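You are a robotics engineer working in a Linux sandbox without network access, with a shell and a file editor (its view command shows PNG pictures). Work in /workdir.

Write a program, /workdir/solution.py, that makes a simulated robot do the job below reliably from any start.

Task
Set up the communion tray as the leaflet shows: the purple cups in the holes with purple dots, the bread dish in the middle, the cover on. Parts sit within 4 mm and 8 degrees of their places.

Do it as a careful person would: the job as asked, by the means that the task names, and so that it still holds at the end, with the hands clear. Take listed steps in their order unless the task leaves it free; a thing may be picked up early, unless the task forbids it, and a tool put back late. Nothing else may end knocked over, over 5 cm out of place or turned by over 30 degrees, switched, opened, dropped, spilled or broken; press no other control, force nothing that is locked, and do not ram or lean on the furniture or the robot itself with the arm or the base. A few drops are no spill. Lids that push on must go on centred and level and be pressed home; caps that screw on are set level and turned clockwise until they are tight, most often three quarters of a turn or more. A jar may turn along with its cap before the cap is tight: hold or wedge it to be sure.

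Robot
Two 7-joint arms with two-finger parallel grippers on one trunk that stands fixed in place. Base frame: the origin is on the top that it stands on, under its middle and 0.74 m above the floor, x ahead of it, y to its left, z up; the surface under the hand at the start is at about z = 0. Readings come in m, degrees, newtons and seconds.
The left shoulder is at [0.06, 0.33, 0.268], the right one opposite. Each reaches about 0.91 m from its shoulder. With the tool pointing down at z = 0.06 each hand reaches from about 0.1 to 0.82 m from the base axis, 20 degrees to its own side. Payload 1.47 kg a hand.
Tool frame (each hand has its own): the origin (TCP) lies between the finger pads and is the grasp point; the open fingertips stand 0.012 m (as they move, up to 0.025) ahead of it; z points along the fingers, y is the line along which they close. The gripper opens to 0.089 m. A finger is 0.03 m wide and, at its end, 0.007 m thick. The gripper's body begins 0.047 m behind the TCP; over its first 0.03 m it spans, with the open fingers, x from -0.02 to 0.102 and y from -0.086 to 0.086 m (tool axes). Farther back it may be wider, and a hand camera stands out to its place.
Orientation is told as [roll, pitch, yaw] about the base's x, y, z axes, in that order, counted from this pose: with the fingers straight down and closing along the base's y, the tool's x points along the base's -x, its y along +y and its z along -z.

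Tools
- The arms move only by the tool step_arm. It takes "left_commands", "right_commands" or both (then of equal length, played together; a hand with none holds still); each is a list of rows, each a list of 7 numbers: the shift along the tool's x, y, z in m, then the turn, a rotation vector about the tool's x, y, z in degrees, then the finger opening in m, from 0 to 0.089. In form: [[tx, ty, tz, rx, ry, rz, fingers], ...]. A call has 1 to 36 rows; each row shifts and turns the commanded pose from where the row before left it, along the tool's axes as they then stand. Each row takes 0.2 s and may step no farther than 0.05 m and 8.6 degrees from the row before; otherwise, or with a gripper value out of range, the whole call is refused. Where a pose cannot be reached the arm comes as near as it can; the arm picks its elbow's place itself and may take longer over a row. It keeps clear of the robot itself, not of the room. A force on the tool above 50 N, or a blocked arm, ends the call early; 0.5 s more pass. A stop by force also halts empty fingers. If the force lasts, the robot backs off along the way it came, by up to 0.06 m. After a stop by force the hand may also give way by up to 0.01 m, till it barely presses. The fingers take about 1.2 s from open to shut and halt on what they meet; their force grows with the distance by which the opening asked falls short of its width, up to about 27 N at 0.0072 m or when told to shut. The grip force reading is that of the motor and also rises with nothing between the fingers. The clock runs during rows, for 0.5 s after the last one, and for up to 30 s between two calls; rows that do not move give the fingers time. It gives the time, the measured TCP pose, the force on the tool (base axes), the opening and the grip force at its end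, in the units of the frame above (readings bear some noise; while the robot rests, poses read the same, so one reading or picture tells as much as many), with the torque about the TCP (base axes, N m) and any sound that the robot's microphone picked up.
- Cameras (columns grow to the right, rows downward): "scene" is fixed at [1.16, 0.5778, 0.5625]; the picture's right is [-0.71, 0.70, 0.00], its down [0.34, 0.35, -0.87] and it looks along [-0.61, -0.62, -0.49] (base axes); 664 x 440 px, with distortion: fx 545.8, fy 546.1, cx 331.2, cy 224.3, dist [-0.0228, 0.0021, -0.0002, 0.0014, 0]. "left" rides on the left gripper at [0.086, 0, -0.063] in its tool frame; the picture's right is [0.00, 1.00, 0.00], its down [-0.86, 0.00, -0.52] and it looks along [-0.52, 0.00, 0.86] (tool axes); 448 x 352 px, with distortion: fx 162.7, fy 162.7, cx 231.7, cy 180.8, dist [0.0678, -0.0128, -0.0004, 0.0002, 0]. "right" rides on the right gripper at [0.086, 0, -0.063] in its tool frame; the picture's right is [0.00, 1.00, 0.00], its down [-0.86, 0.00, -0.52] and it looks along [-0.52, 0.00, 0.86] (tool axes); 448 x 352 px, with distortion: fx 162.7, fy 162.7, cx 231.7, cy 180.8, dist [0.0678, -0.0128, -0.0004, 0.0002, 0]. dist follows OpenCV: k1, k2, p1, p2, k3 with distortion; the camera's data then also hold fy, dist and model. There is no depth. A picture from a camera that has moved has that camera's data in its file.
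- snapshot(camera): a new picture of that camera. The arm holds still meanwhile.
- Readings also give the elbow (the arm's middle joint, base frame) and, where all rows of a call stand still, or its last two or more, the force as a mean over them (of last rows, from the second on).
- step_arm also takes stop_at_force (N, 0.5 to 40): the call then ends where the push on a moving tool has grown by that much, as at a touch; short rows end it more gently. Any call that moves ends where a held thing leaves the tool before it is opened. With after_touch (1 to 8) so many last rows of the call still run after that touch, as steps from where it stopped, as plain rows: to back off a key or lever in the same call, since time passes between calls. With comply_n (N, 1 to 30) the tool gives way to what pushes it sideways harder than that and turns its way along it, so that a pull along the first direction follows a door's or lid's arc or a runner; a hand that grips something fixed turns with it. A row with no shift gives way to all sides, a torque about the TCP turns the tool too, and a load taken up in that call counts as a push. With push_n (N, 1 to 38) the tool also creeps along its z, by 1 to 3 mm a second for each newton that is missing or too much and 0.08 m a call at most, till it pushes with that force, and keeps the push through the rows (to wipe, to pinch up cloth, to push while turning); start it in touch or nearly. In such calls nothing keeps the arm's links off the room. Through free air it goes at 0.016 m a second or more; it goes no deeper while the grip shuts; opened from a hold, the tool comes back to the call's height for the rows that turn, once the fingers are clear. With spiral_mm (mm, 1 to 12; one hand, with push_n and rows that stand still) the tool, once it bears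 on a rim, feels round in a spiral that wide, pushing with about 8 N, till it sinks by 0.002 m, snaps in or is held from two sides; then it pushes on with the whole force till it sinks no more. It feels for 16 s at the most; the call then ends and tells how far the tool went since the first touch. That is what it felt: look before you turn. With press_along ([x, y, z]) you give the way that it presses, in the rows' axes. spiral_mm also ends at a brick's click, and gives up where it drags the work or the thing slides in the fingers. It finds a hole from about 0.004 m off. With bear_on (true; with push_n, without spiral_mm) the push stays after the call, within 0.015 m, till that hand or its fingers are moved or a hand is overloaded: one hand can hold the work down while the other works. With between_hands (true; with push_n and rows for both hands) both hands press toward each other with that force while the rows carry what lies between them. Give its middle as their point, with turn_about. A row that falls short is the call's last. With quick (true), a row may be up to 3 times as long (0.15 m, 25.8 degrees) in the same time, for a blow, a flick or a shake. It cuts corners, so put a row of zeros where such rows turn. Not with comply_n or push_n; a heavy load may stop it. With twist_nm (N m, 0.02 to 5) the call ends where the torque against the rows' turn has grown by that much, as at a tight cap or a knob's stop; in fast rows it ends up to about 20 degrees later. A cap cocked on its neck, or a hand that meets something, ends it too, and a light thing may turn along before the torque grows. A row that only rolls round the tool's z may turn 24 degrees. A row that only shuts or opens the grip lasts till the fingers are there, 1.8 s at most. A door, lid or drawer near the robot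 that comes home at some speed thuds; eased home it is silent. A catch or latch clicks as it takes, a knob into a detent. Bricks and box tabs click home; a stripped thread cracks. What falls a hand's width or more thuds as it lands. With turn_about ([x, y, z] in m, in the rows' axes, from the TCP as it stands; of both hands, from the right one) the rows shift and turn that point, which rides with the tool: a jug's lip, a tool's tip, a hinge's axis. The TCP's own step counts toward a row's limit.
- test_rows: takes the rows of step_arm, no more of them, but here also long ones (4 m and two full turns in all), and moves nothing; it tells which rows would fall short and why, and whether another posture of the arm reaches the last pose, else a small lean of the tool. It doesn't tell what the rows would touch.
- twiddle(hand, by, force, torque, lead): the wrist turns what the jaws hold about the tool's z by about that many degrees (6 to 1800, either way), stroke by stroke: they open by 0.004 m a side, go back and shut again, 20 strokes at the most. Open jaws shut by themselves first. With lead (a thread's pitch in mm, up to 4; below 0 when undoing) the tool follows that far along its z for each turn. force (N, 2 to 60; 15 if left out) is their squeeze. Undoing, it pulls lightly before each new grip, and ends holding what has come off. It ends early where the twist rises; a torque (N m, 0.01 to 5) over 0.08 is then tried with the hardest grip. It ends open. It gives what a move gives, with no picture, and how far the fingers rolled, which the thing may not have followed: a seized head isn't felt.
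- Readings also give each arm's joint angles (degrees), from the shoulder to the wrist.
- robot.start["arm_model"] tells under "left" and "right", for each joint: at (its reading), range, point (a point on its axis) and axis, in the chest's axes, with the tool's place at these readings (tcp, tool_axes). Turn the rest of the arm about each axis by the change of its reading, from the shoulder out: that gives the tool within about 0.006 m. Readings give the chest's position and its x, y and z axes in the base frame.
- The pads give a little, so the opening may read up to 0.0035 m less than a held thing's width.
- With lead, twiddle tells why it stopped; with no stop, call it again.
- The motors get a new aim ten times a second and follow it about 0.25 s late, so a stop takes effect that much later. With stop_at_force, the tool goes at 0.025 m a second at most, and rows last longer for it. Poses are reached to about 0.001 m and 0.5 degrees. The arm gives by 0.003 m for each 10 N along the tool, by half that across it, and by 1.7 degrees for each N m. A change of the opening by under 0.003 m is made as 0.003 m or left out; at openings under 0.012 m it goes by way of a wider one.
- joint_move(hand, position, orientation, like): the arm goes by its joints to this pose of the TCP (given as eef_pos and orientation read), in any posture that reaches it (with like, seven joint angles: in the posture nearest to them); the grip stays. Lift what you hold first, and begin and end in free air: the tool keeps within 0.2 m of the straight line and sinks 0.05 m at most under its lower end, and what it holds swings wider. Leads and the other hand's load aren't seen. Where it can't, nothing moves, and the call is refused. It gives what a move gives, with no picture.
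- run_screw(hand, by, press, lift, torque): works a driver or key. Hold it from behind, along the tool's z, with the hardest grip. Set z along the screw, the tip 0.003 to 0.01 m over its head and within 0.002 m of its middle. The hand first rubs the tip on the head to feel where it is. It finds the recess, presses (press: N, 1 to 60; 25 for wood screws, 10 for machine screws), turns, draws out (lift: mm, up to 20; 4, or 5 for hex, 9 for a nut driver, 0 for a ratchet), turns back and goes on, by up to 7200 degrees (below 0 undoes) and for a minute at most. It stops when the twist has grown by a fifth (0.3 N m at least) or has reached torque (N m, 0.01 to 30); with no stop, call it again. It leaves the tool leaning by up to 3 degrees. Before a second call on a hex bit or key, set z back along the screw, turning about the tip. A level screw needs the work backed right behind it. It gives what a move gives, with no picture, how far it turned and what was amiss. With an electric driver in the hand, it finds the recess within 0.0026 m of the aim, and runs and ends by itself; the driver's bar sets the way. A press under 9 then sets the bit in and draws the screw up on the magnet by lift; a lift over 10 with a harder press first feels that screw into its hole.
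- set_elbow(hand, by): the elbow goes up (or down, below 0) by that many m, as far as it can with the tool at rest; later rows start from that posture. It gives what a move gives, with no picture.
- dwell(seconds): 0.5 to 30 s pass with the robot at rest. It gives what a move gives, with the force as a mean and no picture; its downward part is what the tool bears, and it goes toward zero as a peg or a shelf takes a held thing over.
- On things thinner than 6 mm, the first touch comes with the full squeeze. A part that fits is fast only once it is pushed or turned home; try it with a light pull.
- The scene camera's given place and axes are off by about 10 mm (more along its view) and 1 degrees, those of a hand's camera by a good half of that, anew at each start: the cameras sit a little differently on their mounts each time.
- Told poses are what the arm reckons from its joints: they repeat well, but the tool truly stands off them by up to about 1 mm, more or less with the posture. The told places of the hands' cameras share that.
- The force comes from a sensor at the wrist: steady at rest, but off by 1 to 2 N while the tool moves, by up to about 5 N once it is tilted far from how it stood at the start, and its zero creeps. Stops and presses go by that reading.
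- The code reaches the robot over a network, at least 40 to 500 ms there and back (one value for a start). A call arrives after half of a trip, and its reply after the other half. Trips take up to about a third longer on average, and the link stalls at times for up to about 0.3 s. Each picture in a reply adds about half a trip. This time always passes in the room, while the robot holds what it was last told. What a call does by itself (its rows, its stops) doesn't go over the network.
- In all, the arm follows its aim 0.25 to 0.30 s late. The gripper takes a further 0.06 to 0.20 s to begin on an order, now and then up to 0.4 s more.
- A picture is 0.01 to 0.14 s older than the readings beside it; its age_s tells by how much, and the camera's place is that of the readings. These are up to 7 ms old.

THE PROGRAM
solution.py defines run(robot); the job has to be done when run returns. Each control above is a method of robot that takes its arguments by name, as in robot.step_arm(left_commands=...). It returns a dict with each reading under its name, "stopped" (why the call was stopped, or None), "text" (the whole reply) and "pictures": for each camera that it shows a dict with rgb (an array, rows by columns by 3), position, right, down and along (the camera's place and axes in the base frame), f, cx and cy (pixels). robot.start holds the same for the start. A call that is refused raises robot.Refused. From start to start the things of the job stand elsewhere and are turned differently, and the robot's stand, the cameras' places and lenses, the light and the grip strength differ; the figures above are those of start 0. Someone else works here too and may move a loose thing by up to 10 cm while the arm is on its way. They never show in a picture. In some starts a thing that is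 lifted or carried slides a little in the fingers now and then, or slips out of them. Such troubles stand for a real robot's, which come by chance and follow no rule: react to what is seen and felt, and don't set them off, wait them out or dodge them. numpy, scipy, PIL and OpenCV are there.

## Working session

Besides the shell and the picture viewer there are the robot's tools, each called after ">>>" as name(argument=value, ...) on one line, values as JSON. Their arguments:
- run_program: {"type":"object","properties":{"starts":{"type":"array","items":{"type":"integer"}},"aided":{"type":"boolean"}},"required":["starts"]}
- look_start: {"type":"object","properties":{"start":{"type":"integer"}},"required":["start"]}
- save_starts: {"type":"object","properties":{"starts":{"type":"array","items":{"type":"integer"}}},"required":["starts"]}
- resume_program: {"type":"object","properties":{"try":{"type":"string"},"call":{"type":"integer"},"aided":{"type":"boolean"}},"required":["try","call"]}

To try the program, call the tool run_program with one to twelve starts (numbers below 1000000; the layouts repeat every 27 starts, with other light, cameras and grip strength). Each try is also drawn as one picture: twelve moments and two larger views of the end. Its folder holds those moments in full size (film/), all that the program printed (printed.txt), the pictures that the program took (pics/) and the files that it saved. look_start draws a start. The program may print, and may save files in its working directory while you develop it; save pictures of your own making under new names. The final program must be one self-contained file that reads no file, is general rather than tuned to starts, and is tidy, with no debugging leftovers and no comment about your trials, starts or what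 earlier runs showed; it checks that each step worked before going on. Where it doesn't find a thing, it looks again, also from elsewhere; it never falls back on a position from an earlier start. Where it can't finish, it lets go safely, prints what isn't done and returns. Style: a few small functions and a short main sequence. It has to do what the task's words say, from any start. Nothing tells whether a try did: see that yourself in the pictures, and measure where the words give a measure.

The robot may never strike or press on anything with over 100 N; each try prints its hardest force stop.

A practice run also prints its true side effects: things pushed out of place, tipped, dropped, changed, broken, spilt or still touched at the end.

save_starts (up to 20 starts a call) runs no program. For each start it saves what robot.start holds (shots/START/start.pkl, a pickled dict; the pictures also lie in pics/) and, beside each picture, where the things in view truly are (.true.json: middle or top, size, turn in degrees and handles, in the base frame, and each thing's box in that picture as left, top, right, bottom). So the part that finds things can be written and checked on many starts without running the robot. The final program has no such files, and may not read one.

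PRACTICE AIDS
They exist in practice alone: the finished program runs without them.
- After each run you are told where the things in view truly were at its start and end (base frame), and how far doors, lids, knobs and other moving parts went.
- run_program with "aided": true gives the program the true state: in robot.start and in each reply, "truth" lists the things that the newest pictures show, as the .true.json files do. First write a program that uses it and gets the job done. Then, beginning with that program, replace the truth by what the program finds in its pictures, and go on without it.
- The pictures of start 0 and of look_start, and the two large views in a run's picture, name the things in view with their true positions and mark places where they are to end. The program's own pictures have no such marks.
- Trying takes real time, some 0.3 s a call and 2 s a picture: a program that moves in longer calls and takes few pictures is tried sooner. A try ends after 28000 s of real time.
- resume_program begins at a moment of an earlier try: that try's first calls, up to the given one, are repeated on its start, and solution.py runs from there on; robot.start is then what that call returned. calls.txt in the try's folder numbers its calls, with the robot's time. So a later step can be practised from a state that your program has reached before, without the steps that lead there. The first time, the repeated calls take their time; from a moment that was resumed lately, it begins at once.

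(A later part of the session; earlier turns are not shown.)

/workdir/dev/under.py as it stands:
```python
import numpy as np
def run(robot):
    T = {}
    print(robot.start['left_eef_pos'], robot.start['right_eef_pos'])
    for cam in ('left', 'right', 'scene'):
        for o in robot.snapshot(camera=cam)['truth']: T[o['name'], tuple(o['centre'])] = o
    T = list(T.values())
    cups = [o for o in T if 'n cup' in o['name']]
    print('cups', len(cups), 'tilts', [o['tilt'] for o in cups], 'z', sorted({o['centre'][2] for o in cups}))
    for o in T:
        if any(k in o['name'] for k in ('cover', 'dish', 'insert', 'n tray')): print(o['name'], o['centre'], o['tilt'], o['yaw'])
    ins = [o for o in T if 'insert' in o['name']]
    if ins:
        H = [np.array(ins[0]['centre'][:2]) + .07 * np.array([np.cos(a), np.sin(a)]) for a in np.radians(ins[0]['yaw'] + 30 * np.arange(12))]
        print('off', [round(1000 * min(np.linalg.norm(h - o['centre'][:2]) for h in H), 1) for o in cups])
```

```bash
cd /workdir; cat dev/s4_job.py
```

```text
# ---------------------------------------------------------------- finding things

STOCK = {(CUP, "purple"): 4, (CUP, "white"): 8, (DISH, "gold"): 1, (COVER, "gold"): 1}
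GUESSES = {INSERT: [resting(INSERT, ground, yaw)
                    for ground in np.arange(-0.012, 0.04, 0.01) for yaw in range(0, 90, 6)],
           COVER: [guess for ground in (MAT, 0.021) for tilt in (0, 5, 10, 15)
                   for guess in toppled(COVER, ground, tilt, "gold")],
           TRAY: [resting(TRAY, 0)],
           EMPTY_TRAY: [resting(EMPTY_TRAY, 0)]}
ON_TABLE = [(toppled(kind, MAT / 2, tilt), count) for kind, tilt, count in
            ((CUP, 0, 16), (CUP, 84, 40), (CUP, 180, 6), (DISH, 0, 4), (DISH, 81, 4), (DISH, 180, 2), (COVER, 0, 3))]
ON_TRAY = [(lodged(kind, height, tilts), count)
           for kind, heights, count in ((CUP, (0.032, 0.04, 0.048, 0.057), 8), (DISH, (0.044, 0.052, 0.06), 1))
           for height in heights for tilts in ((0, 20), (40, 55), (70, 85, 100, 115))]


def find(arm, kind, near, plausible=lambda part: True):
    """Looks around, from near a point outward, until a large part is seen. The cover's tilt takes two pictures."""
    for point in arm.lookouts(near):
        chart = Map([arm.look(point, 0.2, offset=(0.02, side)) for side in ((-0.05, 0.05) if kind is COVER else [0])])
        fits = [chart.polished(guess) for _, guess in chart.ranked(chart.spot(GUESSES[kind], 3))]
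        for score, part in sorted(fits, key=lambda pair: -pair[0]):
            if score > 0.5 and plausible(part) and part.colour in (None, colour_of(chart.views, part)):
                return part


def needed(found, name):
    if not found:
        raise Mishap(f"the {name} is not to be seen")
    return found


def calibrate(arm, insert):
    """Finds how the camera sits on the hand, and its colour cast, from all round the insert."""
    views = []
    for yaw, tilt, aside in ((180, 0, 0), (180, 0, 0.11), (200, 0, -0.07), (265, 18, 0), (220, 0, 0.06),
                             (150, -15, 0), (100, 20, 0), (55, 0, 0), (120, 0, 0.06)):
        views.append(arm.look(insert.pos, 0.145, yaw, tilt, (0.03, aside * arm.side)))
        insert = fit(views, insert, leeway(0.02, 0.02, 2, 5), (9, 7, 5, 4, 3, 2, 2), mount_slack=[0.01] * 3 + [1] * 3)
        if support(views[-1:], insert) < 0.5:
            arm.mount = arm.told_mount
            raise Mishap("the insert is not where it was")
    steel = insert.point(0.7 * HOLES[WHITE_HOLES])
    arm.grey = np.median(np.vstack([sample(view.hue, view.project(steel)) for view in views]), 0)
    arm.calibrated = True
    return insert


def two_views(arm, part):
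    ahead = 0.06 if part.kind in (CUP, DISH) else 0.035
    height = max(CLEAR + 0.01, part.pos[2] + 0.06)
    return [arm.look(part.middle, height, offset=(ahead, side)) for side in (-0.04, 0.04)]


def inspect(views, part):
    """Measures a part anew in pictures of the place where it should be."""
    chart = Map(views)
    score, found = chart.polished(chart.ranked([part] + chart.nearby([part], 0.025))[0][1])
    if score < (0.35 if part.tilt > 20 else 0.42) or part.colour not in (None, colour_of(views, found)):
        raise Mishap(f"the {part.kind.name} is not where it was")
    return found


def occupant(views, seat):
    """What is seen in a part's seat, upright or jammed askew, with the support for its rim."""
    rim = seat.drawn_as(lambda eye: [circle(0.495 * seat.kind.width, 0, 40)])
    tipped = [rim.moved(0.006 * way, swing(0.006 * way + 0.02 * UP)) for way in AROUND[1:]]
    part = fit(views, rim, leeway(0.0015, 0.001, 0), (2, 1.5))
    askew = best_fit(views, tipped, leeway(0.0015, 0.001, 4), (3, 2, 1.5))
    if support(views, askew) > max(support(views, part) + 0.2, 0.9 - support(views, part)):
        part = askew
    return support(views, part), replace(part, kind=seat.kind, colour=colour_of(views, part) or seat.colour)


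def loose_parts(chart, searches):
    """What may be a cup, the dish or the cover in the pictures, each with its support."""
    for guesses, count in searches:
        for score, part in chart.ranked(chart.spot(guesses, count)):
            if part.kind in (DISH, COVER) and support(facing(chart.views, part), part) > 0.25:
                score, part = chart.polished(part)
            part.colour = colour_of(facing(chart.views, part), part)
            if score > 0.36 and (part.kind, part.colour) in STOCK:
                yield score, part


def overlap(one, other):
    large = max(one.kind, other.kind, key=lambda kind: kind.radius)
    return apart(one.middle, other.middle) < large.radius + 0.008 * (large is not COVER)


def likeliest(found, known):
    """The best supported finds that don't overlap, as many of each sort as there are besides the known parts."""
    chosen = []
    for _, part in sorted(found, key=lambda pair: (pair[1].kind is CUP, -pair[0])):
        alike = sum((other.kind, other.colour) == (part.kind, part.colour) for other in known + chosen)
        if alike < STOCK[part.kind, part.colour] and not any(overlap(part, other) for other in chosen):
            chosen.append(part)
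    return chosen


# ---------------------------------------------------------------- the job

STEPS = {"the insert in the tray": [INSERT],
         "the purple cups in their holes": PURPLE_HOLES,
         "the white cups in their holes": WHITE_HOLES,
         "the bread dish in the middle": [MIDDLE],
         "the cover on": [COVER]}
SWEEP = [(0.46, 0.1), (0.6, 0.08), (0.7, 0.13), (0.72, 0.3), (0.59, 0.27), (0.46, 0.3),
         (0.46, 0.48), (0.59, 0.46), (0.71, 0.46)]
NUDGES = [(0, 0), (0, 0), (0.002, 0), (-0.002, 0), (0, 0.002), (0, -0.002)]
AHEAD = np.array([0.5, 0, 0])
OVER_RIM = 0.055    # at this height of the TCP the opening fingers pass over the tray's rim


class Job:
    def __init__(self, robot):
        readings = dict(robot.start)
        self.left, self.right = self.arms = [Arm(robot, readings, name) for name in ("left", "right")]
        self.tray = self.insert = None
        self.loose = None       # the parts that are not yet in their places; None while they are not known
        self.seated = {}        # the parts that were seen in their places
        self.proven = set()     # the holes that were seen filled at some time; they need less evidence
        self.homes = {}         # for each kind the tool's pose at which such a part was last taken from the table
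        self.leads = {INSERT: (self.right, AHEAD - [0, 0.3, 0]), COVER: (self.left, AHEAD + [0, 0.3, 0])}
        self.fumbles = []       # the tool's poses at which a grasp has failed
        self.ground, self.surveys = {}, 0

    def other(self, arm):
        return self.left if arm is self.right else self.right

    def use(self, arm):
        self.other(arm).park()
        return arm

    def nearer(self, point):
        return self.left if point[1] > 0 else self.right

    def on_tray(self, part):
        return self.tray is not None and apart(part.middle, self.tray.pos) < 0.085 + part.kind.radius

    def seat(self, hole):
        """The part that belongs into this hole, as it sits there."""
        kind = DISH if hole == MIDDLE else CUP
        colour = "gold" if hole == MIDDLE else "purple" if hole in PURPLE_HOLES else "white"
        return Part(kind, at_height(self.insert.point(HOLES[hole]), kind.seat), LEVEL, colour)

    # ------------------------------------------------------------ looking

    def check_holes(self, views, holes):
        """Sees which of these holes hold their parts. Returns what is askew or in a wrong hole, with its support."""
        misfits = []
        for hole in holes:
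            seat = self.seat(hole)
            score, part = occupant([view for view in views if apart(view.eye, seat.pos) > 0.04], seat)
            self.seated.pop(hole, None)
            if score > (0.38 if hole in self.proven else 0.47) and part.tilt < 8 and part.colour == seat.colour:
                self.seated[hole] = seat
                self.proven.add(hole)
            elif score > 0.47 and (part.kind, part.colour) in STOCK:
                misfits.append((score, part))
        return misfits

    def laden_insert(self):
        return self.insert.drawn_as(lambda eye: insert_outline(eye, self.seated))

    def check_tray(self, arm):
        """Measures the tray and the insert in it and sees which holes hold their parts."""
        tray = needed(find(arm, TRAY, self.tray.pos, lambda part: apart(part.pos, self.tray.pos) < 0.13), "tray")
        yaws = np.array([180, 250, 110]) + 20 * (self.surveys % 3 - 1)
        views = [arm.look(tray.pos, CLEAR + 0.01, yaw, offset=(0.02, 0)) for yaw in yaws]
        insert = self.laden_insert().moved((tray.pos - self.insert.pos) * FLAT)
        starts = [insert.moved(0, turn * UP) for turn in range(-45, 45, 5)]
        self.insert = best_fit(views, starts, leeway(0.002, 0, 0, 3))
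        self.tray = fit(views, tray.moved((self.insert.pos - tray.pos) * FLAT), leeway(0.002, 0, 0), (2, 1.5))
        return self.check_holes(views, range(len(HOLES)))

    def plainly_seen(self, views, hole):
        """Whether nothing lies over this hole, or over the cup in it."""
        views = facing(views, self.seat(hole))
        ring = self.insert.drawn_as(lambda eye: [insert_outline(eye, self.seated)[1 + hole]])
        return support(views, fit(views, ring, leeway(0.001, 0, 0), (2, 1.5))) > 0.68

    def strays(self, arm):
        """What may be a part that has fallen onto the tray, each with its support."""
        views = [arm.look(self.tray.pos, CLEAR + 0.01, yaw, offset=(0.045, side))
                 for yaw in (100, 180, 260) for side in (-0.06, 0.06)]
        uncovered = [self.seat(hole).pos for hole in range(12) if self.plainly_seen(views, hole)]
        return [(score, part) for score, part in loose_parts(Map(views, self.tray.pos), ON_TRAY)
                if score > 0.45 and self.on_tray(part) and part.middle[2] > 0.027
                and all(apart(part.middle, place) > 0.018 for place in uncovered)
                and all(length(part.middle - other.middle) > 0.018 for other in self.filled())]

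    def survey(self):
        """Searches the table for the loose parts, each time from somewhat different places."""
        shift, charts, found = 0.03 * heading(137.0 * self.surveys) * (self.surveys > 0), {}, []
        self.surveys += 1
        for arm in (self.right, self.left):
            self.use(arm)
            if not arm.calibrated:
                calibrate(arm, needed(find(arm, INSERT, self.insert.pos), "insert"))
            charts[arm] = Map([arm.look(np.array([x, y * arm.side, 0]) + shift, 0.18) for x, y in SWEEP])
            found += loose_parts(charts[arm], ON_TABLE)
        misfits = self.check_tray(self.left)
        self.ground = {arm: list(chart.open_ground(self.tray)) for arm, chart in charts.items()}
        found = [(score, part) for score, part in found if apart(part.middle, self.tray.pos) > 0.1] + misfits
        sure = likeliest([(score, part) for score, part in found if score > 0.55], self.filled())
        if len(sure + self.filled()) < sum(STOCK.values()):
            found += self.strays(self.left)
        self.loose = likeliest(found, self.filled())
        self.leads.update({COVER: (self.nearer(part.pos), part.pos) for part in self.loose if part.kind is COVER})

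    def filled(self):
        return [part for part in self.seated.values() if part.kind in (CUP, DISH)]

    def sight(self, kind):
        """Finds the insert or the cover, and the hand for it. The search begins where it was last."""
        def beside_or_above_tray(part):
            return self.tray is None or apart(part.pos, self.tray.pos) > 0.05 or part.pos[2] > kind.seat - 0.008

        first, near = self.leads[kind]
        for arm in (first, self.other(first)):
            part = find(self.use(arm), kind, near, beside_or_above_tray)
            if part:
                self.leads[kind] = arm, part.pos
                return arm, inspect(two_views(arm, part), part) if arm.calibrated else calibrate(arm, part)
        raise Mishap(f"the {kind.name} is not to be seen")

    # ------------------------------------------------------------ handling

    def others(self, part):
        """What stands in the way of a hand that goes for this part."""
        known = (self.loose or []) + self.filled() + [self.on_tray(part) and self.insert or self.tray]
        return [other for other in known if other.kind is not part.kind or apart(other.middle, part.middle) > 0.015]

    def best_grasp(self, arm, part, yaw=180, ignored=()):
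        """The room, TCP and axes of the handiest grasp that has room and has not failed, or else of the next best."""
        others, rated = [other for other in self.others(part) if other not in ignored], []
        for tcp, axes in grasps(arm, part, arm.wrapped(yaw)):
            if part.kind is CUP and self.on_tray(part):
                tcp = at_height(tcp, max(tcp[2], OVER_RIM))
            room = clearance(tcp + hand_points(part.span(axes[:, 1]) + 0.016) @ axes.T, others)
            failed = sum(length(tcp - pos) < 0.008 and axes[:, 0] @ way[:, 0] > 0.85 for pos, way in self.fumbles)
            rated.append((min(room, 0.012 if part.tilt < 35 else 0.003) - 0.004 * failed, tcp, axes))
        return max(rated, key=lambda grasp: grasp[0])

    def pick(self, arm, part, yaw=180):
        self.loose = self.loose and [other for other in self.loose if other is not part]
        views = two_views(arm, part)
        part = inspect(views, part)
        _, tcp, axes = self.best_grasp(arm, part, yaw)
        self.fumbles.append((tcp, axes))
        hover = axes[:, 2] * (0.04 if part.kind is COVER else 0.029)
        arm.opening = part.span(axes[:, 1]) + 0.016
        arm.travel(at_height(tcp, max(CLEAR, tcp[2] + 0.05)), axes)
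        arm.move(tcp - hover, axes)
        view = arm.snap()
        seen = fit([*views, view], part, part.slack, (5, 4, 3, 2, 1.5))
        if support([view], seen) < 0.3 or support(views, seen) < 0.3:
            raise Mishap(f"the {part.kind.name} is not where it was")
        tcp = tcp + seen.pos - part.pos
        arm.move(tcp - hover, axes)
        if arm.feel(tcp):
            if length(arm.pos - tcp) > (0.008 if part.tilt > 35 else 0.004 * self.on_tray(part)):
                raise Mishap(f"the fingers met something on the way to the {part.kind.name}")
            arm.move(arm.pos - 0.003 * axes[:, 2])
        if part.kind in (CUP, DISH) or part.kind not in self.homes or not self.on_tray(part):
            self.homes[part.kind] = arm.pos, arm.axes
        arm.close_on(replace(seen, axes=LEVEL) if seen.kind is CUP and seen.tilt < 5 else seen)
        self.fumbles.pop()

    def carry(self, arm, tcp, axes):
        """Takes the held part over a place, with its foot clear of what lies on the way."""
        hang = arm.pos[2] - arm.in_hand().pos[2] + arm.held.kind.foot
        way = np.linspace(arm.pos, tcp, 30)
        tops = [top for other in (self.loose or []) + self.filled() for x, y, top, radius in other.discs
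                if apart(way, np.array([x, y, 0])).min() < radius + max(0.06, arm.held.kind.radius)]
        arm.travel(at_height(tcp, max([0.05, *tops]) + 0.012 + hang), axes)

    def place(self, arm, goal, yaw):
        """Lowers the held part into its place; goal(view) gives that place as a picture shows it.

        The cover hides the cups and could upset them unseen, so it gets a single try.
        """
        kind = arm.held.kind
        self.carry(arm, *arm.pose_for(goal(None), yaw))
        for count, nudge in enumerate(NUDGES[:1] if kind is COVER else NUDGES):
            tcp, axes = arm.pose_for(goal(None), yaw)
            arm.move(tcp + UP * (0.048 if kind is CUP else kind.entry + 0.018), axes)
            view = arm.check_grip(doubt=count > 0)
            tcp, axes = arm.pose_for(goal(view), yaw)
            tcp += axes[:, :2] @ nudge
            arm.move(tcp + UP * (kind.entry + 0.012), axes, exact=True)
            arm.move(tcp + UP * (kind.entry + 0.005), axes)
            if arm.feel(tcp - 0.008 * UP) and arm.pos[2] - tcp[2] < kind.play:
                if kind is CUP:
                    arm.move(at_height(arm.pos, max(arm.pos[2], OVER_RIM)))
                arm.let_go()
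                return arm.withdraw()
        raise Mishap(f"the {kind.name} does not go into its place")

    def put_back(self, arm):
        tcp, axes = self.homes[arm.held.kind]
        self.carry(arm, tcp, axes)
        arm.move(tcp + 0.015 * UP, axes)
        arm.feel(tcp - 0.008 * UP)
        arm.let_go()
        arm.withdraw()

    def free_spot(self, arm, part, lean):
        """A bare place for the part, and a yaw at which the hand has room to lean outward there."""
        others, ring, rated = self.others(part) + [self.tray], circle(0.04, 0.01, 12)[:, 0], []
        centre = AHEAD + [0, 0.33 * arm.side, 0]
        ground = [(spot, margin) for spot, margin in self.ground[arm] if spot[0] > 0.42 and arm.side * spot[1] > 0.15]
        for yaw in arm.side * np.array([55, 68, 80, 92]):
            axes = tool_axes(yaw) @ spin([0, lean, 0])
            hand = np.vstack([hand_points(0.06) @ axes.T + 0.043 * UP, ring])
            rated += [(min(margin, 0.045) + 2 * min(clearance(spot + hand, others), 0.02) - 0.04 * apart(spot, centre),
                       spot, yaw) for spot, margin in ground if arm.reaches(spot + [0.03, 0, 0], axes)]
        return max(needed(rated, "free place"), key=lambda entry: entry[0])[1:]

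    def shift(self, arm, part):
        """Moves a part to a free place. A lying one is tipped up so far that it rocks onto its foot."""
        spot, yaw = self.free_spot(arm, part, 66 * (part.tilt > 35))
        self.pick(arm, part)
        slope = np.degrees(np.arctan2(arm.held.axis[0], -arm.held.axis[2])) % 360
        lean = np.clip(slope - (18 if slope < 100 else 84), 0, 66) if slope < 200 else 0
        axes = tool_axes(yaw) @ spin([0, lean, 0]) if part.tilt > 35 else arm.pose_for(spot, yaw)[1]
        down = replace(part, pos=axes @ arm.held.pos, axes=axes @ arm.held.axes)
        tcp = spot - down.middle * FLAT - down.lowest * UP
        self.carry(arm, tcp, tool_axes(yaw))
        arm.move(arm.pos, axes)
        arm.move(tcp + 0.012 * UP, axes, exact=True)
        arm.feel(tcp - 0.012 * UP)
        down = arm.in_hand()
        arm.let_go(0.024)
        arm.move(arm.pos - 0.04 * axes[:, 2] + 0.025 * UP)
        arm.travel(at_height(arm.pos, CLEAR), tool_axes(yaw))
        if down.tilt < 35:
            down = replace(part, pos=at_height(down.point(-part.kind.foot * UP), spot[2] + part.kind.foot), axes=LEVEL)
        self.loose = None if self.on_tray(part) else self.loose + [down]

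    def ready(self, parts):
        """The part that is easiest to take. If it lies, is hemmed in or has strayed, that is mended instead."""
        rooms = {part: self.best_grasp(self.nearer(part.pos), part)[0] for part in parts}
        part = max(parts, key=lambda part: (rooms[part] > 0.001, part.tilt < 35, round(min(rooms[part], 0.01), 3),
                                            self.nearer(part.pos).pos[2] < 0.25, -apart(part.pos, self.tray.pos)))
        arm = self.use(self.nearer(part.pos))
        near = [other for other in self.others(part)
                if other.kind in (CUP, DISH) and apart(other.middle, part.middle) < 0.07]
        if rooms[part] < 0.001 and self.best_grasp(arm, part, ignored=near)[0] > rooms[part] + 0.001:
            self.shift(arm, min(near, key=lambda other: apart(other.middle, part.middle)))
        elif part.tilt > 35 or self.on_tray(part):
            self.shift(arm, part)
        else:
            return part

    # ------------------------------------------------------------ the steps

    def follow(self, hole, view):
        """The place of the part in this hole, corrected by a picture if there is one."""
        if view:
            starts = [self.laden_insert().moved(0.003 * way) for way in AROUND]
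            insert = best_fit([view], starts, leeway(0.002, 0, 0, 1), (3, 2, 1.5))
            if support([view], insert) < 0.3:
                raise Mishap("the tray is not where it was")
            self.insert = insert
        return self.seat(hole).pos

    def fill(self, holes):
        """Takes one step toward filling these holes, which are for parts of one sort."""
        sort = self.seat(holes[0])
        parts = [part for part in self.loose if part.kind is sort.kind and part.colour == sort.colour]
        part = self.ready(needed(parts, f"next {sort.colour} {sort.kind.name}"))
        if part:
            arm = self.nearer(part.pos)
            hole = max(holes, key=lambda hole: arm.side * self.seat(hole).pos[1])
            across = bearing(self.insert.axes @ HOLES[hole]) + 90
            yaw = arm.side * (85 + (arm.side * across - 85) % 180)
            self.pick(arm, part, yaw)
            self.place(arm, lambda view: self.follow(hole, view), yaw)
            self.check_holes([arm.snap()], [hole])
            if hole not in self.seated:
                raise Mishap(f"the {part.kind.name} does not sit in its place")

    def sits(self, part):
        """Whether the insert or the cover sits centred, level and square on the tray."""
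        period, yaw, skew, proud = (90, 0, 3, 0.004) if part.kind is INSERT else (180, 90, 6, 0.0018)
        turned = (bearing(part.axes[:, 0]) - yaw + period / 2) % period - period / 2
        return (apart(part.point(-part.kind.foot * UP), self.tray.pos) < 0.004 and part.tilt < 2
                and -0.004 < part.pos[2] - part.kind.seat < proud and abs(turned) < skew)

    def set_on_tray(self, kind):
        """Takes one step toward having the insert or the cover in its place."""
        arm, part = self.sight(kind)
        if not self.on_tray(part):
            if kind is INSERT:
                tray = needed(find(arm, EMPTY_TRAY, AHEAD), "tray")
                self.tray = inspect(two_views(arm, tray), tray)
            else:
                self.check_tray(arm)
                if len(self.filled()) < len(HOLES):
                    raise Mishap("a part has left its place")
            self.pick(arm, part)
            self.place(arm, lambda view: at_height(self.tray.pos, kind.seat), 180 if kind is INSERT else 90 * arm.side)
            self.leads[kind] = arm, self.tray.pos
        elif self.sits(part):
            self.seated[kind] = part
            if kind is INSERT:
                self.insert = resting(INSERT, kind.seat - kind.foot, bearing(part.axes[:, 0])).moved(part.pos * FLAT)
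        else:
            print(f"The {kind.name} does not sit right and is taken off again.")
            self.pick(arm, part)
            self.put_back(arm)
            self.leads[kind] = arm, arm.pos

    def open_steps(self):
        """The steps that are not done, each with its empty places."""
        steps = {name: [place for place in places if place not in self.seated] for name, places in STEPS.items()}
        return {name: places for name, places in steps.items() if places}

    def advance(self):
        places = next(iter(self.open_steps().values()))
        if places[0] in (INSERT, COVER):
            self.set_on_tray(places[0])
        elif self.loose is None:
            self.survey()
        elif strays := [part for part in self.loose if self.on_tray(part)]:
            self.ready(strays)
        else:
            self.fill(places)

    def recover(self):
        """Puts back what a hand still holds, lifts the hands and forgets where the loose parts are."""
        for arm in self.arms:
            if arm.held:
                self.put_back(arm)
            arm.rise(0.2)
        self.loose = None

    def finish(self):
        """Sets down what could not be put back and takes the hands away."""
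        for arm in self.arms:
            if arm.held:
                arm.feel(at_height(arm.pos, 0.02))
                arm.let_go()
                arm.withdraw()
            arm.park()


def attempt(action):
    """Does the action and tells whether it went as planned."""
    try:
        action()
        return True
    except Mishap as mishap:
        print(f"Not as planned: {mishap}.")
        return False


def run(robot):
    job = Job(robot)
    attempt(job.right.park)
    progress = patience = 0
    while job.open_steps() and patience < 20:
        if not attempt(job.advance) and not any(attempt(job.recover) for _ in range(3)):
            break
        patience = 0 if len(job.seated) > progress else patience + 1
        progress = max(progress, len(job.seated))
    attempt(job.finish)
    print("Not done: " + "; ".join(job.open_steps()) if job.open_steps() else "The tray is set up.")
```

```bash
cd /workdir; cp dev/under.py solution.py; cat runs/071_start3045/printed.txt
```

```text
Not as planned: the bread dish is not between the fingers.
Not as planned: the bread dish is not where it was.
Not as planned: the cover does not go into its place.
Not as planned: the cover does not go into its place.
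Not as planned: the cover does not go into its place.
The tray is set up.
```

>>> resume_program(try="071_start3045", call=779, aided=true)

```text
start 3045: the program ran to its end; ended at 1123 s after 3 calls; force stops 0; side effects: none; picture: runs/072_start3045/film.png
truly, at the start (base frame, m): communion tray middle [0.495, -0.025, 0.014], turned 171.0 degrees; cup insert middle [0.463, -0.298, 0.015], turned 90.0 degrees; communion cup middle [0.652, -0.322, 0.025], turned 148.0 degrees; communion cup middle [0.675, -0.24, 0.025], turned -176.0 degrees; communion cup middle [0.586, -0.466, 0.019], turned -76.0 degrees; communion cup middle [0.604, -0.38, 0.025], turned 5.0 degrees; communion cup middle [0.601, -0.198, 0.025], turned 90.0 degrees; communion cup middle [0.52, -0.429, 0.025], turned -47.0 degrees; communion cup middle [0.62, 0.345, 0.025], turned -80.0 degrees; communion cup middle [0.508, 0.157, 0.025], turned 48.0 degrees; communion cup middle [0.665, 0.205, 0.025], turned 90.0 degrees; communion cup middle [0.601, 0.138, 0.025], turned 90.0 degrees; communion cup middle [0.573, 0.212, 0.025], turned 109.0 degrees; communion cup middle [0.609, 0.296, 0.025], turned -92.0 degrees; bread dish middle [0.672, -0.43, 0.022], turned 87.0 degrees; tray cover middle [0.416, 0.303, 0.057], turned 91.0 degrees
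truly, at the end (base frame, m): communion tray middle [0.495, -0.025, 0.014], turned 171.0 degrees; tray cover middle [0.494, -0.025, 0.073], turned -90.0 degrees; leaflet middle [0.216, -0.061, 0.133], turned 90.0 degrees; drain board middle [0.525, 0.238, 0.003], turned 90.0 degrees; drain board middle [0.525, -0.298, 0.003], turned 90.0 degrees; brown carton left bottom flap middle [0.45, -0.51, -0.187], turned to 0.0 degrees (shut 90.0, open 0.0)
truly, parts that move: brown carton left bottom flap turns from 90 (shut) to 0 (open) degrees: 0 at the start, 0 to 0 on the way, 0 at the end
[0.4596, 0.0152, 0.1739] [0.4709, -0.4587, 0.2584]
cups 12 tilts [0, 0, 0, 0, 0, 0, 0, 0, 0, 0, 0, 0] z [0.023]
communion tray [0.495, -0.025, 0.014] 0 171.0
cup insert [0.496, -0.024, 0.027] 0 90.0
bread dish [0.497, -0.025, 0.037] 0 165.0
tray cover [0.494, -0.025, 0.073] 0 -90.0
off [np.float64(1.0), np.float64(1.2), np.float64(2.1), np.float64(1.0), np.float64(0.4), np.float64(0.6), np.float64(1.0), np.float64(1.2), np.float64(1.1), np.float64(1.0), np.float64(1.9), np.float64(1.2)]
```

>>> resume_program(try="071_start3038", call=627, aided=true)

```text
start 3038: the program ran to its end; ended at 977 s after 3 calls; force stops 0; side effects: none; picture: runs/073_start3038/film.png
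truly, at the start (base frame, m): communion tray middle [0.511, -0.033, 0.014], turned 96.0 degrees; cup insert middle [0.415, -0.368, 0.015], turned 107.0 degrees; communion cup middle [0.726, -0.376, 0.012], turned -96.0 degrees; communion cup middle [0.673, -0.198, 0.025], turned 81.0 degrees; communion cup middle [0.661, -0.287, 0.025], turned -85.0 degrees; communion cup middle [0.601, -0.331, 0.025], turned 90.0 degrees; communion cup middle [0.601, -0.198, 0.025], turned 90.0 degrees; communion cup middle [0.601, -0.265, 0.025], turned 90.0 degrees; communion cup middle [0.731, 0.325, 0.012], turned 98.0 degrees; communion cup middle [0.651, 0.134, 0.025], turned 87.0 degrees; communion cup middle [0.682, 0.27, 0.025], turned -88.0 degrees; communion cup middle [0.593, 0.148, 0.025], turned -147.0 degrees; communion cup middle [0.591, 0.204, 0.025], turned 87.0 degrees; communion cup middle [0.606, 0.262, 0.025], turned -31.0 degrees; bread dish middle [0.584, -0.446, 0.02], turned 51.0 degrees; tray cover middle [0.441, 0.323, 0.058], turned -92.0 degrees
truly, at the end (base frame, m): communion tray middle [0.511, -0.033, 0.014], turned 96.0 degrees; tray cover middle [0.512, -0.034, 0.073], turned 90.0 degrees; leaflet middle [0.216, -0.022, 0.133], turned 93.0 degrees; drain board middle [0.517, 0.241, 0.003], turned 87.0 degrees; drain board middle [0.525, -0.298, 0.003], turned 90.0 degrees
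[0.4765, 0.0054, 0.1756] [0.469, -0.46, 0.2606]
cups 12 tilts [0, 0, 0, 0, 0, 0, 0, 0, 0, 0, 0, 0] z [0.023]
communion tray [0.511, -0.033, 0.014] 0 96.0
cup insert [0.512, -0.034, 0.027] 0 90.0
bread dish [0.513, -0.035, 0.037] 0 48.0
tray cover [0.512, -0.034, 0.073] 0 90.0
off [np.float64(0.0), np.float64(2.0), np.float64(0.4), np.float64(1.0), np.float64(1.1), np.float64(1.2), np.float64(1.0), np.float64(1.2), np.float64(1.6), np.float64(1.0), np.float64(1.1), np.float64(1.6)]
```

>>> resume_program(try="071_start3039", call=534, aided=true)

```text
start 3039: the program ran to its end; ended at 786 s after 3 calls; force stops 0; side effects: none; picture: runs/074_start3039/film.png
truly, at the start (base frame, m): communion tray middle [0.535, -0.029, 0.014], turned 100.0 degrees; cup insert middle [0.412, -0.381, 0.015], turned -65.0 degrees; communion cup middle [0.724, -0.438, 0.013], turned -111.0 degrees; communion cup middle [0.684, -0.204, 0.025], turned -117.0 degrees; communion cup middle [0.665, -0.331, 0.025], turned 90.0 degrees; communion cup middle [0.59, -0.316, 0.025], turned -92.0 degrees; communion cup middle [0.601, -0.198, 0.025], turned 90.0 degrees; communion cup middle [0.601, -0.265, 0.025], turned 90.0 degrees; communion cup middle [0.671, 0.34, 0.025], turned 4.0 degrees; communion cup middle [0.68, 0.161, 0.025], turned -132.0 degrees; communion cup middle [0.66, 0.236, 0.025], turned -170.0 degrees; communion cup middle [0.594, 0.148, 0.025], turned 92.0 degrees; communion cup middle [0.592, 0.215, 0.025], turned 92.0 degrees; communion cup middle [0.589, 0.28, 0.025], turned 92.0 degrees; bread dish middle [0.63, -0.398, 0.022], turned 90.0 degrees; tray cover middle [0.452, 0.242, 0.058], turned 92.0 degrees
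truly, at the end (base frame, m): communion tray middle [0.535, -0.029, 0.014], turned 100.0 degrees; tray cover middle [0.536, -0.03, 0.073], turned 90.0 degrees; leaflet middle [0.22, -0.019, 0.133], turned 90.0 degrees; drain board middle [0.515, 0.245, 0.003], turned 92.0 degrees; drain board middle [0.525, -0.298, 0.003], turned 90.0 degrees
[0.4995, 0.0097, 0.1726] [0.4695, -0.4589, 0.2618]
cups 12 tilts [0, 0, 0, 0, 0, 0, 0, 0, 0, 0, 0, 0] z [0.023]
communion tray [0.535, -0.029, 0.014] 0 100.0
cup insert [0.536, -0.028, 0.027] 0 -90.0
bread dish [0.537, -0.029, 0.037] 0 93.0
tray cover [0.536, -0.03, 0.073] 0 90.0
off [np.float64(0.0), np.float64(0.4), np.float64(1.6), np.float64(1.4), np.float64(0.4), np.float64(0.6), np.float64(1.0), np.float64(1.2), np.float64(1.2), np.float64(0.0), np.float64(0.4), np.float64(1.2)]
```

>>> resume_program(try="071_start3041", call=439, aided=true)

```text
start 3041: the program ran to its end; ended at 605 s after 3 calls; force stops 0; side effects: none; picture: runs/075_start3041/film.png
truly, at the start (base frame, m): communion tray middle [0.456, -0.077, 0.014], turned 90.0 degrees; cup insert middle [0.442, -0.394, 0.015], turned 72.0 degrees; communion cup middle [0.665, -0.315, 0.025], turned 90.0 degrees; communion cup middle [0.665, -0.248, 0.025], turned 90.0 degrees; communion cup middle [0.665, -0.381, 0.025], turned 90.0 degrees; communion cup middle [0.601, -0.381, 0.025], turned 90.0 degrees; communion cup middle [0.601, -0.248, 0.025], turned 90.0 degrees; communion cup middle [0.601, -0.315, 0.025], turned 90.0 degrees; communion cup middle [0.667, 0.141, 0.025], turned -92.0 degrees; communion cup middle [0.681, 0.196, 0.025], turned 82.0 degrees; communion cup middle [0.643, 0.314, 0.025], turned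 -13.0 degrees; communion cup middle [0.522, 0.095, 0.025], turned -72.0 degrees; communion cup middle [0.606, 0.178, 0.025], turned 96.0 degrees; communion cup middle [0.599, 0.244, 0.025], turned 96.0 degrees; bread dish middle [0.682, -0.49, 0.021], turned -137.0 degrees; tray cover middle [0.441, 0.268, 0.058], turned -170.0 degrees
truly, at the end (base frame, m): communion tray middle [0.456, -0.077, 0.014], turned 90.0 degrees; tray cover middle [0.457, -0.078, 0.073], turned 90.0 degrees; leaflet middle [0.213, -0.09, 0.133], turned 91.0 degrees; drain board middle [0.525, -0.348, 0.003], turned 90.0 degrees; drain board middle [0.527, 0.203, 0.003], turned 96.0 degrees
[0.4222, -0.0381, 0.1753] [0.4714, -0.459, 0.2581]
cups 12 tilts [0, 0, 0, 0, 0, 0, 0, 0, 0, 0, 0, 0] z [0.023]
communion tray [0.456, -0.077, 0.014] 0 90.0
cup insert [0.458, -0.077, 0.027] 0 90.0
bread dish [0.458, -0.077, 0.037] 0 -136.0
tray cover [0.457, -0.078, 0.073] 0 90.0
off [np.float64(1.0), np.float64(0.6), np.float64(0.6), np.float64(1.0), np.float64(1.2), np.float64(1.4), np.float64(1.4), np.float64(1.9), np.float64(1.1), np.float64(2.0), np.float64(1.1), np.float64(1.1)]
```

>>> resume_program(try="071_start3048", call=663, aided=true)

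```text
start 3048: the program ran to its end; ended at 892 s after 3 calls; force stops 0; side effects: none; picture: runs/076_start3048/film.png
truly, at the start (base frame, m): communion tray middle [0.491, -0.038, 0.014], turned 174.0 degrees; cup insert middle [0.441, -0.306, 0.015], turned 87.0 degrees; communion cup middle [0.705, -0.279, 0.013], turned 90.0 degrees; communion cup middle [0.472, -0.481, 0.013], turned 167.0 degrees; communion cup middle [0.574, -0.205, 0.025], turned 85.0 degrees; communion cup middle [0.577, -0.345, 0.025], turned 87.0 degrees; communion cup middle [0.651, -0.406, 0.025], turned -148.0 degrees; communion cup middle [0.576, -0.292, 0.025], turned -122.0 degrees; communion cup middle [0.587, 0.355, 0.025], turned 79.0 degrees; communion cup middle [0.667, 0.152, 0.025], turned 93.0 degrees; communion cup middle [0.679, 0.355, 0.025], turned 175.0 degrees; communion cup middle [0.516, 0.36, 0.025], turned 27.0 degrees; communion cup middle [0.599, 0.216, 0.025], turned 93.0 degrees; communion cup middle [0.596, 0.282, 0.025], turned 93.0 degrees; bread dish middle [0.587, -0.461, 0.02], turned 125.0 degrees; tray cover middle [0.446, 0.204, 0.058], turned -174.0 degrees
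truly, at the end (base frame, m): communion tray middle [0.491, -0.037, 0.014], turned 174.0 degrees; tray cover middle [0.492, -0.036, 0.073], turned 90.0 degrees; leaflet middle [0.216, -0.03, 0.133], turned 90.0 degrees; drain board middle [0.503, -0.309, 0.003], turned 87.0 degrees; drain board middle [0.521, 0.245, 0.003], turned 93.0 degrees
[0.4564, 0.0042, 0.1731] [0.4705, -0.4587, 0.2611]
cups 12 tilts [0, 0, 0, 0, 0, 0, 0, 0, 0, 0, 0, 0] z [0.023]
communion tray [0.491, -0.037, 0.014] 0 174.0
cup insert [0.492, -0.037, 0.027] 0 90.0
bread dish [0.492, -0.037, 0.037] 0 127.0
tray cover [0.492, -0.036, 0.073] 0 90.0
off [np.float64(0.0), np.float64(1.1), np.float64(1.4), np.float64(0.0), np.float64(2.0), np.float64(0.6), np.float64(1.4), np.float64(2.1), np.float64(1.6), np.float64(0.0), np.float64(1.2), np.float64(2.0)]
```

>>> resume_program(try="071_start3050", call=519, aided=true)

```text
start 3050: the program ran to its end; ended at 754 s after 3 calls; force stops 0; side effects: none; picture: runs/077_start3050/film.png
truly, at the start (base frame, m): communion tray middle [0.446, -0.035, 0.014], turned 3.0 degrees; cup insert middle [0.43, -0.399, 0.015], turned -93.0 degrees; communion cup middle [0.653, -0.26, 0.025], turned 92.0 degrees; communion cup middle [0.651, -0.193, 0.025], turned 92.0 degrees; communion cup middle [0.704, -0.32, 0.013], turned 123.0 degrees; communion cup middle [0.564, -0.281, 0.025], turned 3.0 degrees; communion cup middle [0.587, -0.195, 0.025], turned 92.0 degrees; communion cup middle [0.451, -0.249, 0.025], turned 87.0 degrees; communion cup middle [0.664, 0.351, 0.025], turned -90.0 degrees; communion cup middle [0.603, 0.376, 0.025], turned -73.0 degrees; communion cup middle [0.676, 0.163, 0.025], turned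 83.0 degrees; communion cup middle [0.589, 0.15, 0.025], turned 93.0 degrees; communion cup middle [0.585, 0.217, 0.025], turned 93.0 degrees; communion cup middle [0.584, 0.319, 0.025], turned 139.0 degrees; bread dish middle [0.678, -0.439, 0.02], turned -82.0 degrees; tray cover middle [0.405, 0.328, 0.057], turned -105.0 degrees
truly, at the end (base frame, m): communion tray middle [0.446, -0.035, 0.014], turned 3.0 degrees; tray cover middle [0.447, -0.036, 0.073], turned 90.0 degrees; leaflet middle [0.215, -0.03, 0.133], turned 90.0 degrees; drain board middle [0.514, -0.297, 0.003], turned 92.0 degrees; drain board middle [0.508, 0.246, 0.003], turned 93.0 degrees
[0.4119, 0.0031, 0.1741] [0.4681, -0.4601, 0.2585]
cups 12 tilts [0, 0, 0, 0, 0, 0, 0, 0, 0, 0, 0, 0] z [0.023]
communion tray [0.446, -0.035, 0.014] 0 3.0
cup insert [0.447, -0.034, 0.027] 0 -90.0
bread dish [0.447, -0.034, 0.037] 0 -75.0
tray cover [0.447, -0.036, 0.073] 0 90.0
off [np.float64(1.0), np.float64(1.2), np.float64(2.0), np.float64(1.4), np.float64(0.4), np.float64(2.4), np.float64(1.0), np.float64(1.2), np.float64(1.2), np.float64(0.0), np.float64(1.7), np.float64(1.2)]
```

>>> resume_program(try="070_start3034", call=481, aided=true)

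```text
start 3034: the program ran to its end; ended at 707 s after 3 calls; force stops 0; side effects: none; picture: runs/078_start3034/film.png
truly, at the start (base frame, m): communion tray middle [0.539, -0.023, 0.014], turned 84.0 degrees; cup insert middle [0.451, -0.301, 0.015], turned 85.0 degrees; communion cup middle [0.655, -0.285, 0.025], turned 85.0 degrees; communion cup middle [0.661, -0.218, 0.025], turned 85.0 degrees; communion cup middle [0.65, -0.35, 0.025], turned 85.0 degrees; communion cup middle [0.586, -0.345, 0.025], turned 85.0 degrees; communion cup middle [0.597, -0.213, 0.025], turned 85.0 degrees; communion cup middle [0.591, -0.279, 0.025], turned 85.0 degrees; communion cup middle [0.725, 0.344, 0.013], turned -67.0 degrees; communion cup middle [0.725, 0.134, 0.013], turned 83.0 degrees; communion cup middle [0.63, 0.349, 0.025], turned -121.0 degrees; communion cup middle [0.67, 0.202, 0.025], turned -168.0 degrees; communion cup middle [0.601, 0.205, 0.025], turned 90.0 degrees; communion cup middle [0.601, 0.271, 0.025], turned 90.0 degrees; bread dish middle [0.638, -0.425, 0.022], turned -71.0 degrees; tray cover middle [0.462, 0.238, 0.058], turned 90.0 degrees
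truly, at the end (base frame, m): communion tray middle [0.539, -0.023, 0.014], turned 84.0 degrees; tray cover middle [0.539, -0.023, 0.073], turned -90.0 degrees; drain board middle [0.525, 0.238, 0.003], turned 90.0 degrees; drain board middle [0.513, -0.306, 0.003], turned 85.0 degrees; leaflet middle [0.213, -0.057, 0.133], turned 90.0 degrees
[0.5038, 0.0196, 0.1722] [0.4728, -0.4594, 0.2582]
cups 12 tilts [0, 0, 0, 0, 0, 0, 0, 0, 0, 0, 0, 0] z [0.023]
communion tray [0.539, -0.023, 0.014] 0 84.0
cup insert [0.54, -0.022, 0.027] 0 90.0
bread dish [0.54, -0.021, 0.037] 0 -70.0
tray cover [0.539, -0.023, 0.073] 0 -90.0
off [np.float64(1.4), np.float64(1.1), np.float64(0.4), np.float64(1.4), np.float64(0.6), np.float64(2.1), np.float64(1.0), np.float64(1.1), np.float64(1.6), np.float64(1.0), np.float64(1.2), np.float64(1.1)]
```

>>> resume_program(try="070_start3035", call=471, aided=true)

```text
start 3035: the program ran to its end; ended at 778 s after 3 calls; force stops 0; side effects: none; picture: runs/079_start3035/film.png
truly, at the start (base frame, m): communion tray middle [0.457, -0.04, 0.014], turned 85.0 degrees; cup insert middle [0.441, -0.26, 0.015], turned 87.0 degrees; communion cup middle [0.614, -0.231, 0.025], turned -57.0 degrees; communion cup middle [0.69, -0.272, 0.025], turned 17.0 degrees; communion cup middle [0.562, -0.448, 0.025], turned 23.0 degrees; communion cup middle [0.605, -0.36, 0.025], turned 87.0 degrees; communion cup middle [0.681, -0.362, 0.025], turned -41.0 degrees; communion cup middle [0.608, -0.294, 0.025], turned 87.0 degrees; communion cup middle [0.679, 0.223, 0.025], turned -1.0 degrees; communion cup middle [0.603, 0.363, 0.025], turned 15.0 degrees; communion cup middle [0.661, 0.373, 0.025], turned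 33.0 degrees; communion cup middle [0.65, 0.143, 0.025], turned -108.0 degrees; communion cup middle [0.597, 0.213, 0.025], turned 87.0 degrees; communion cup middle [0.601, 0.279, 0.025], turned 87.0 degrees; bread dish middle [0.676, -0.462, 0.022], turned -53.0 degrees; tray cover middle [0.46, 0.253, 0.058], turned 87.0 degrees
truly, at the end (base frame, m): communion tray middle [0.457, -0.04, 0.014], turned 85.0 degrees; tray cover middle [0.457, -0.041, 0.073], turned -90.0 degrees; leaflet middle [0.223, -0.016, 0.133], turned 91.0 degrees; drain board middle [0.531, -0.323, 0.003], turned 87.0 degrees; drain board middle [0.523, 0.25, 0.003], turned 87.0 degrees
[0.4211, -0.0001, 0.1721] [0.4711, -0.4597, 0.2608]
cups 12 tilts [0, 0, 0, 0, 0, 0, 0, 0, 0, 0, 0, 0] z [0.023]
communion tray [0.457, -0.04, 0.014] 0 85.0
cup insert [0.458, -0.039, 0.027] 0 89.0
bread dish [0.458, -0.039, 0.037] 0 -51.0
tray cover [0.457, -0.041, 0.073] 0 -90.0
off [np.float64(1.6), np.float64(2.2), np.float64(1.5), np.float64(1.2), np.float64(2.1), np.float64(2.0), np.float64(1.2), np.float64(1.0), np.float64(2.2), np.float64(0.2), np.float64(0.1), np.float64(1.6)]
```

>>> resume_program(try="070_start3036", call=439, aided=true)

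```text
start 3036: the program ran to its end; ended at 569 s after 3 calls; force stops 0; side effects: none; picture: runs/080_start3036/film.png
truly, at the start (base frame, m): communion tray middle [0.463, -0.05, 0.014], turned 81.0 degrees; cup insert middle [0.424, -0.282, 0.015], turned -2.0 degrees; communion cup middle [0.65, -0.305, 0.025], turned 86.0 degrees; communion cup middle [0.647, -0.235, 0.025], turned 142.0 degrees; communion cup middle [0.558, -0.452, 0.025], turned 124.0 degrees; communion cup middle [0.572, -0.392, 0.025], turned -93.0 degrees; communion cup middle [0.632, -0.394, 0.025], turned -178.0 degrees; communion cup middle [0.587, -0.3, 0.025], turned 86.0 degrees; communion cup middle [0.547, 0.18, 0.025], turned 4.0 degrees; communion cup middle [0.674, 0.152, 0.025], turned 90.0 degrees; communion cup middle [0.643, 0.349, 0.025], turned -46.0 degrees; communion cup middle [0.61, 0.152, 0.025], turned 90.0 degrees; communion cup middle [0.611, 0.219, 0.025], turned 90.0 degrees; communion cup middle [0.611, 0.285, 0.025], turned 90.0 degrees; bread dish middle [0.636, -0.455, 0.022], turned -158.0 degrees; tray cover middle [0.468, 0.333, 0.058], turned -180.0 degrees
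truly, at the end (base frame, m): communion tray middle [0.463, -0.05, 0.014], turned 81.0 degrees; tray cover middle [0.463, -0.048, 0.073], turned 90.0 degrees; leaflet middle [0.215, -0.03, 0.133], turned 90.0 degrees; drain board middle [0.508, -0.327, 0.003], turned 86.0 degrees; drain board middle [0.535, 0.252, 0.003], turned 90.0 degrees; brown carton left bottom flap middle [0.45, -0.51, -0.187], turned to 0.0 degrees (shut 90.0, open 0.0)
truly, parts that move: brown carton left bottom flap turns from 90 (shut) to 0 (open) degrees: 0 at the start, 0 to 0 on the way, 0 at the end
[0.4284, -0.0081, 0.1726] [0.4706, -0.4603, 0.259]
cups 12 tilts [0, 0, 0, 0, 0, 0, 0, 0, 0, 0, 0, 0] z [0.023]
communion tray [0.463, -0.05, 0.014] 0 81.0
cup insert [0.463, -0.05, 0.027] 0 0.0
bread dish [0.463, -0.049, 0.037] 0 -155.0
tray cover [0.463, -0.048, 0.073] 0 90.0
off [np.float64(0.0), np.float64(1.2), np.float64(1.1), np.float64(1.4), np.float64(1.2), np.float64(2.1), np.float64(1.4), np.float64(1.1), np.float64(0.4), np.float64(1.0), np.float64(0.4), np.float64(0.4)]
```

>>> resume_program(try="070_start3037", call=536, aided=true)

```text
start 3037: the program ran to its end; ended at 703 s after 3 calls; force stops 0; side effects: none; picture: runs/081_start3037/film.png
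truly, at the start (base frame, m): communion tray middle [0.467, -0.009, 0.014], turned 90.0 degrees; cup insert middle [0.434, -0.327, 0.015], turned 80.0 degrees; communion cup middle [0.733, -0.217, 0.012], turned -79.0 degrees; communion cup middle [0.659, -0.336, 0.025], turned -28.0 degrees; communion cup middle [0.729, -0.402, 0.012], turned 64.0 degrees; communion cup middle [0.601, -0.331, 0.025], turned 90.0 degrees; communion cup middle [0.601, -0.198, 0.025], turned 90.0 degrees; communion cup middle [0.601, -0.265, 0.025], turned 90.0 degrees; communion cup middle [0.721, 0.328, 0.013], turned 100.0 degrees; communion cup middle [0.681, 0.36, 0.025], turned 176.0 degrees; communion cup middle [0.675, 0.2, 0.025], turned -68.0 degrees; communion cup middle [0.614, 0.164, 0.025], turned 96.0 degrees; communion cup middle [0.608, 0.23, 0.025], turned 96.0 degrees; communion cup middle [0.598, 0.328, 0.025], turned -48.0 degrees; bread dish middle [0.671, -0.463, 0.016], turned -6.0 degrees; tray cover middle [0.441, 0.284, 0.058], turned 5.0 degrees
truly, at the end (base frame, m): communion tray middle [0.467, -0.009, 0.014], turned 90.0 degrees; tray cover middle [0.466, -0.009, 0.073], turned -90.0 degrees; leaflet middle [0.216, -0.03, 0.133], turned 90.0 degrees; drain board middle [0.529, 0.255, 0.003], turned 96.0 degrees; drain board middle [0.526, -0.298, 0.003], turned 90.0 degrees
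[0.4299, 0.0318, 0.1756] [0.4708, -0.4594, 0.2603]
cups 12 tilts [0, 0, 0, 0, 0, 0, 0, 0, 0, 0, 0, 0] z [0.023]
communion tray [0.467, -0.009, 0.014] 0 90.0
cup insert [0.468, -0.008, 0.027] 0 90.0
bread dish [0.468, -0.008, 0.037] 0 -3.0
tray cover [0.466, -0.009, 0.073] 0 -90.0
off [np.float64(1.0), np.float64(1.2), np.float64(1.1), np.float64(1.0), np.float64(1.1), np.float64(1.1), np.float64(1.0), np.float64(0.6), np.float64(0.6), np.float64(1.0), np.float64(0.6), np.float64(1.2)]
```

>>> resume_program(try="070_start3031", call=482, aided=true)

```text
start 3031: the program ran to its end; ended at 686 s after 3 calls; force stops 0; side effects: none; picture: runs/082_start3031/film.png
truly, at the start (base frame, m): communion tray middle [0.539, -0.039, 0.014], turned 3.0 degrees; cup insert middle [0.45, -0.371, 0.015], turned 160.0 degrees; communion cup middle [0.665, -0.265, 0.025], turned 90.0 degrees; communion cup middle [0.665, -0.198, 0.025], turned 90.0 degrees; communion cup middle [0.682, -0.469, 0.019], turned -106.0 degrees; communion cup middle [0.601, -0.331, 0.025], turned 90.0 degrees; communion cup middle [0.58, -0.192, 0.025], turned -95.0 degrees; communion cup middle [0.601, -0.265, 0.025], turned 90.0 degrees; communion cup middle [0.559, 0.147, 0.025], turned 98.0 degrees; communion cup middle [0.667, 0.269, 0.025], turned 51.0 degrees; communion cup middle [0.595, 0.355, 0.025], turned 175.0 degrees; communion cup middle [0.61, 0.142, 0.025], turned 88.0 degrees; communion cup middle [0.612, 0.209, 0.025], turned 88.0 degrees; communion cup middle [0.615, 0.275, 0.025], turned 88.0 degrees; bread dish middle [0.663, -0.397, 0.022], turned -104.0 degrees; tray cover middle [0.446, 0.307, 0.058], turned 88.0 degrees
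truly, at the end (base frame, m): communion tray middle [0.539, -0.039, 0.014], turned 3.0 degrees; tray cover middle [0.538, -0.038, 0.073], turned -90.0 degrees; leaflet middle [0.219, -0.015, 0.133], turned 89.0 degrees; drain board middle [0.537, 0.244, 0.003], turned 88.0 degrees; drain board middle [0.525, -0.298, 0.003], turned 90.0 degrees
[0.5014, 0.0025, 0.1749] [0.4708, -0.4597, 0.2605]
cups 12 tilts [0, 0, 0, 0, 0, 0, 0, 0, 0, 0, 0, 0] z [0.023]
communion tray [0.539, -0.039, 0.014] 0 3.0
cup insert [0.54, -0.039, 0.027] 0 -180.0
bread dish [0.54, -0.04, 0.037] 0 -102.0
tray cover [0.538, -0.038, 0.073] 0 -90.0
off [np.float64(1.0), np.float64(1.9), np.float64(0.6), np.float64(1.0), np.float64(1.2), np.float64(1.6), np.float64(1.0), np.float64(1.2), np.float64(0.6), np.float64(1.0), np.float64(1.1), np.float64(1.7)]
```

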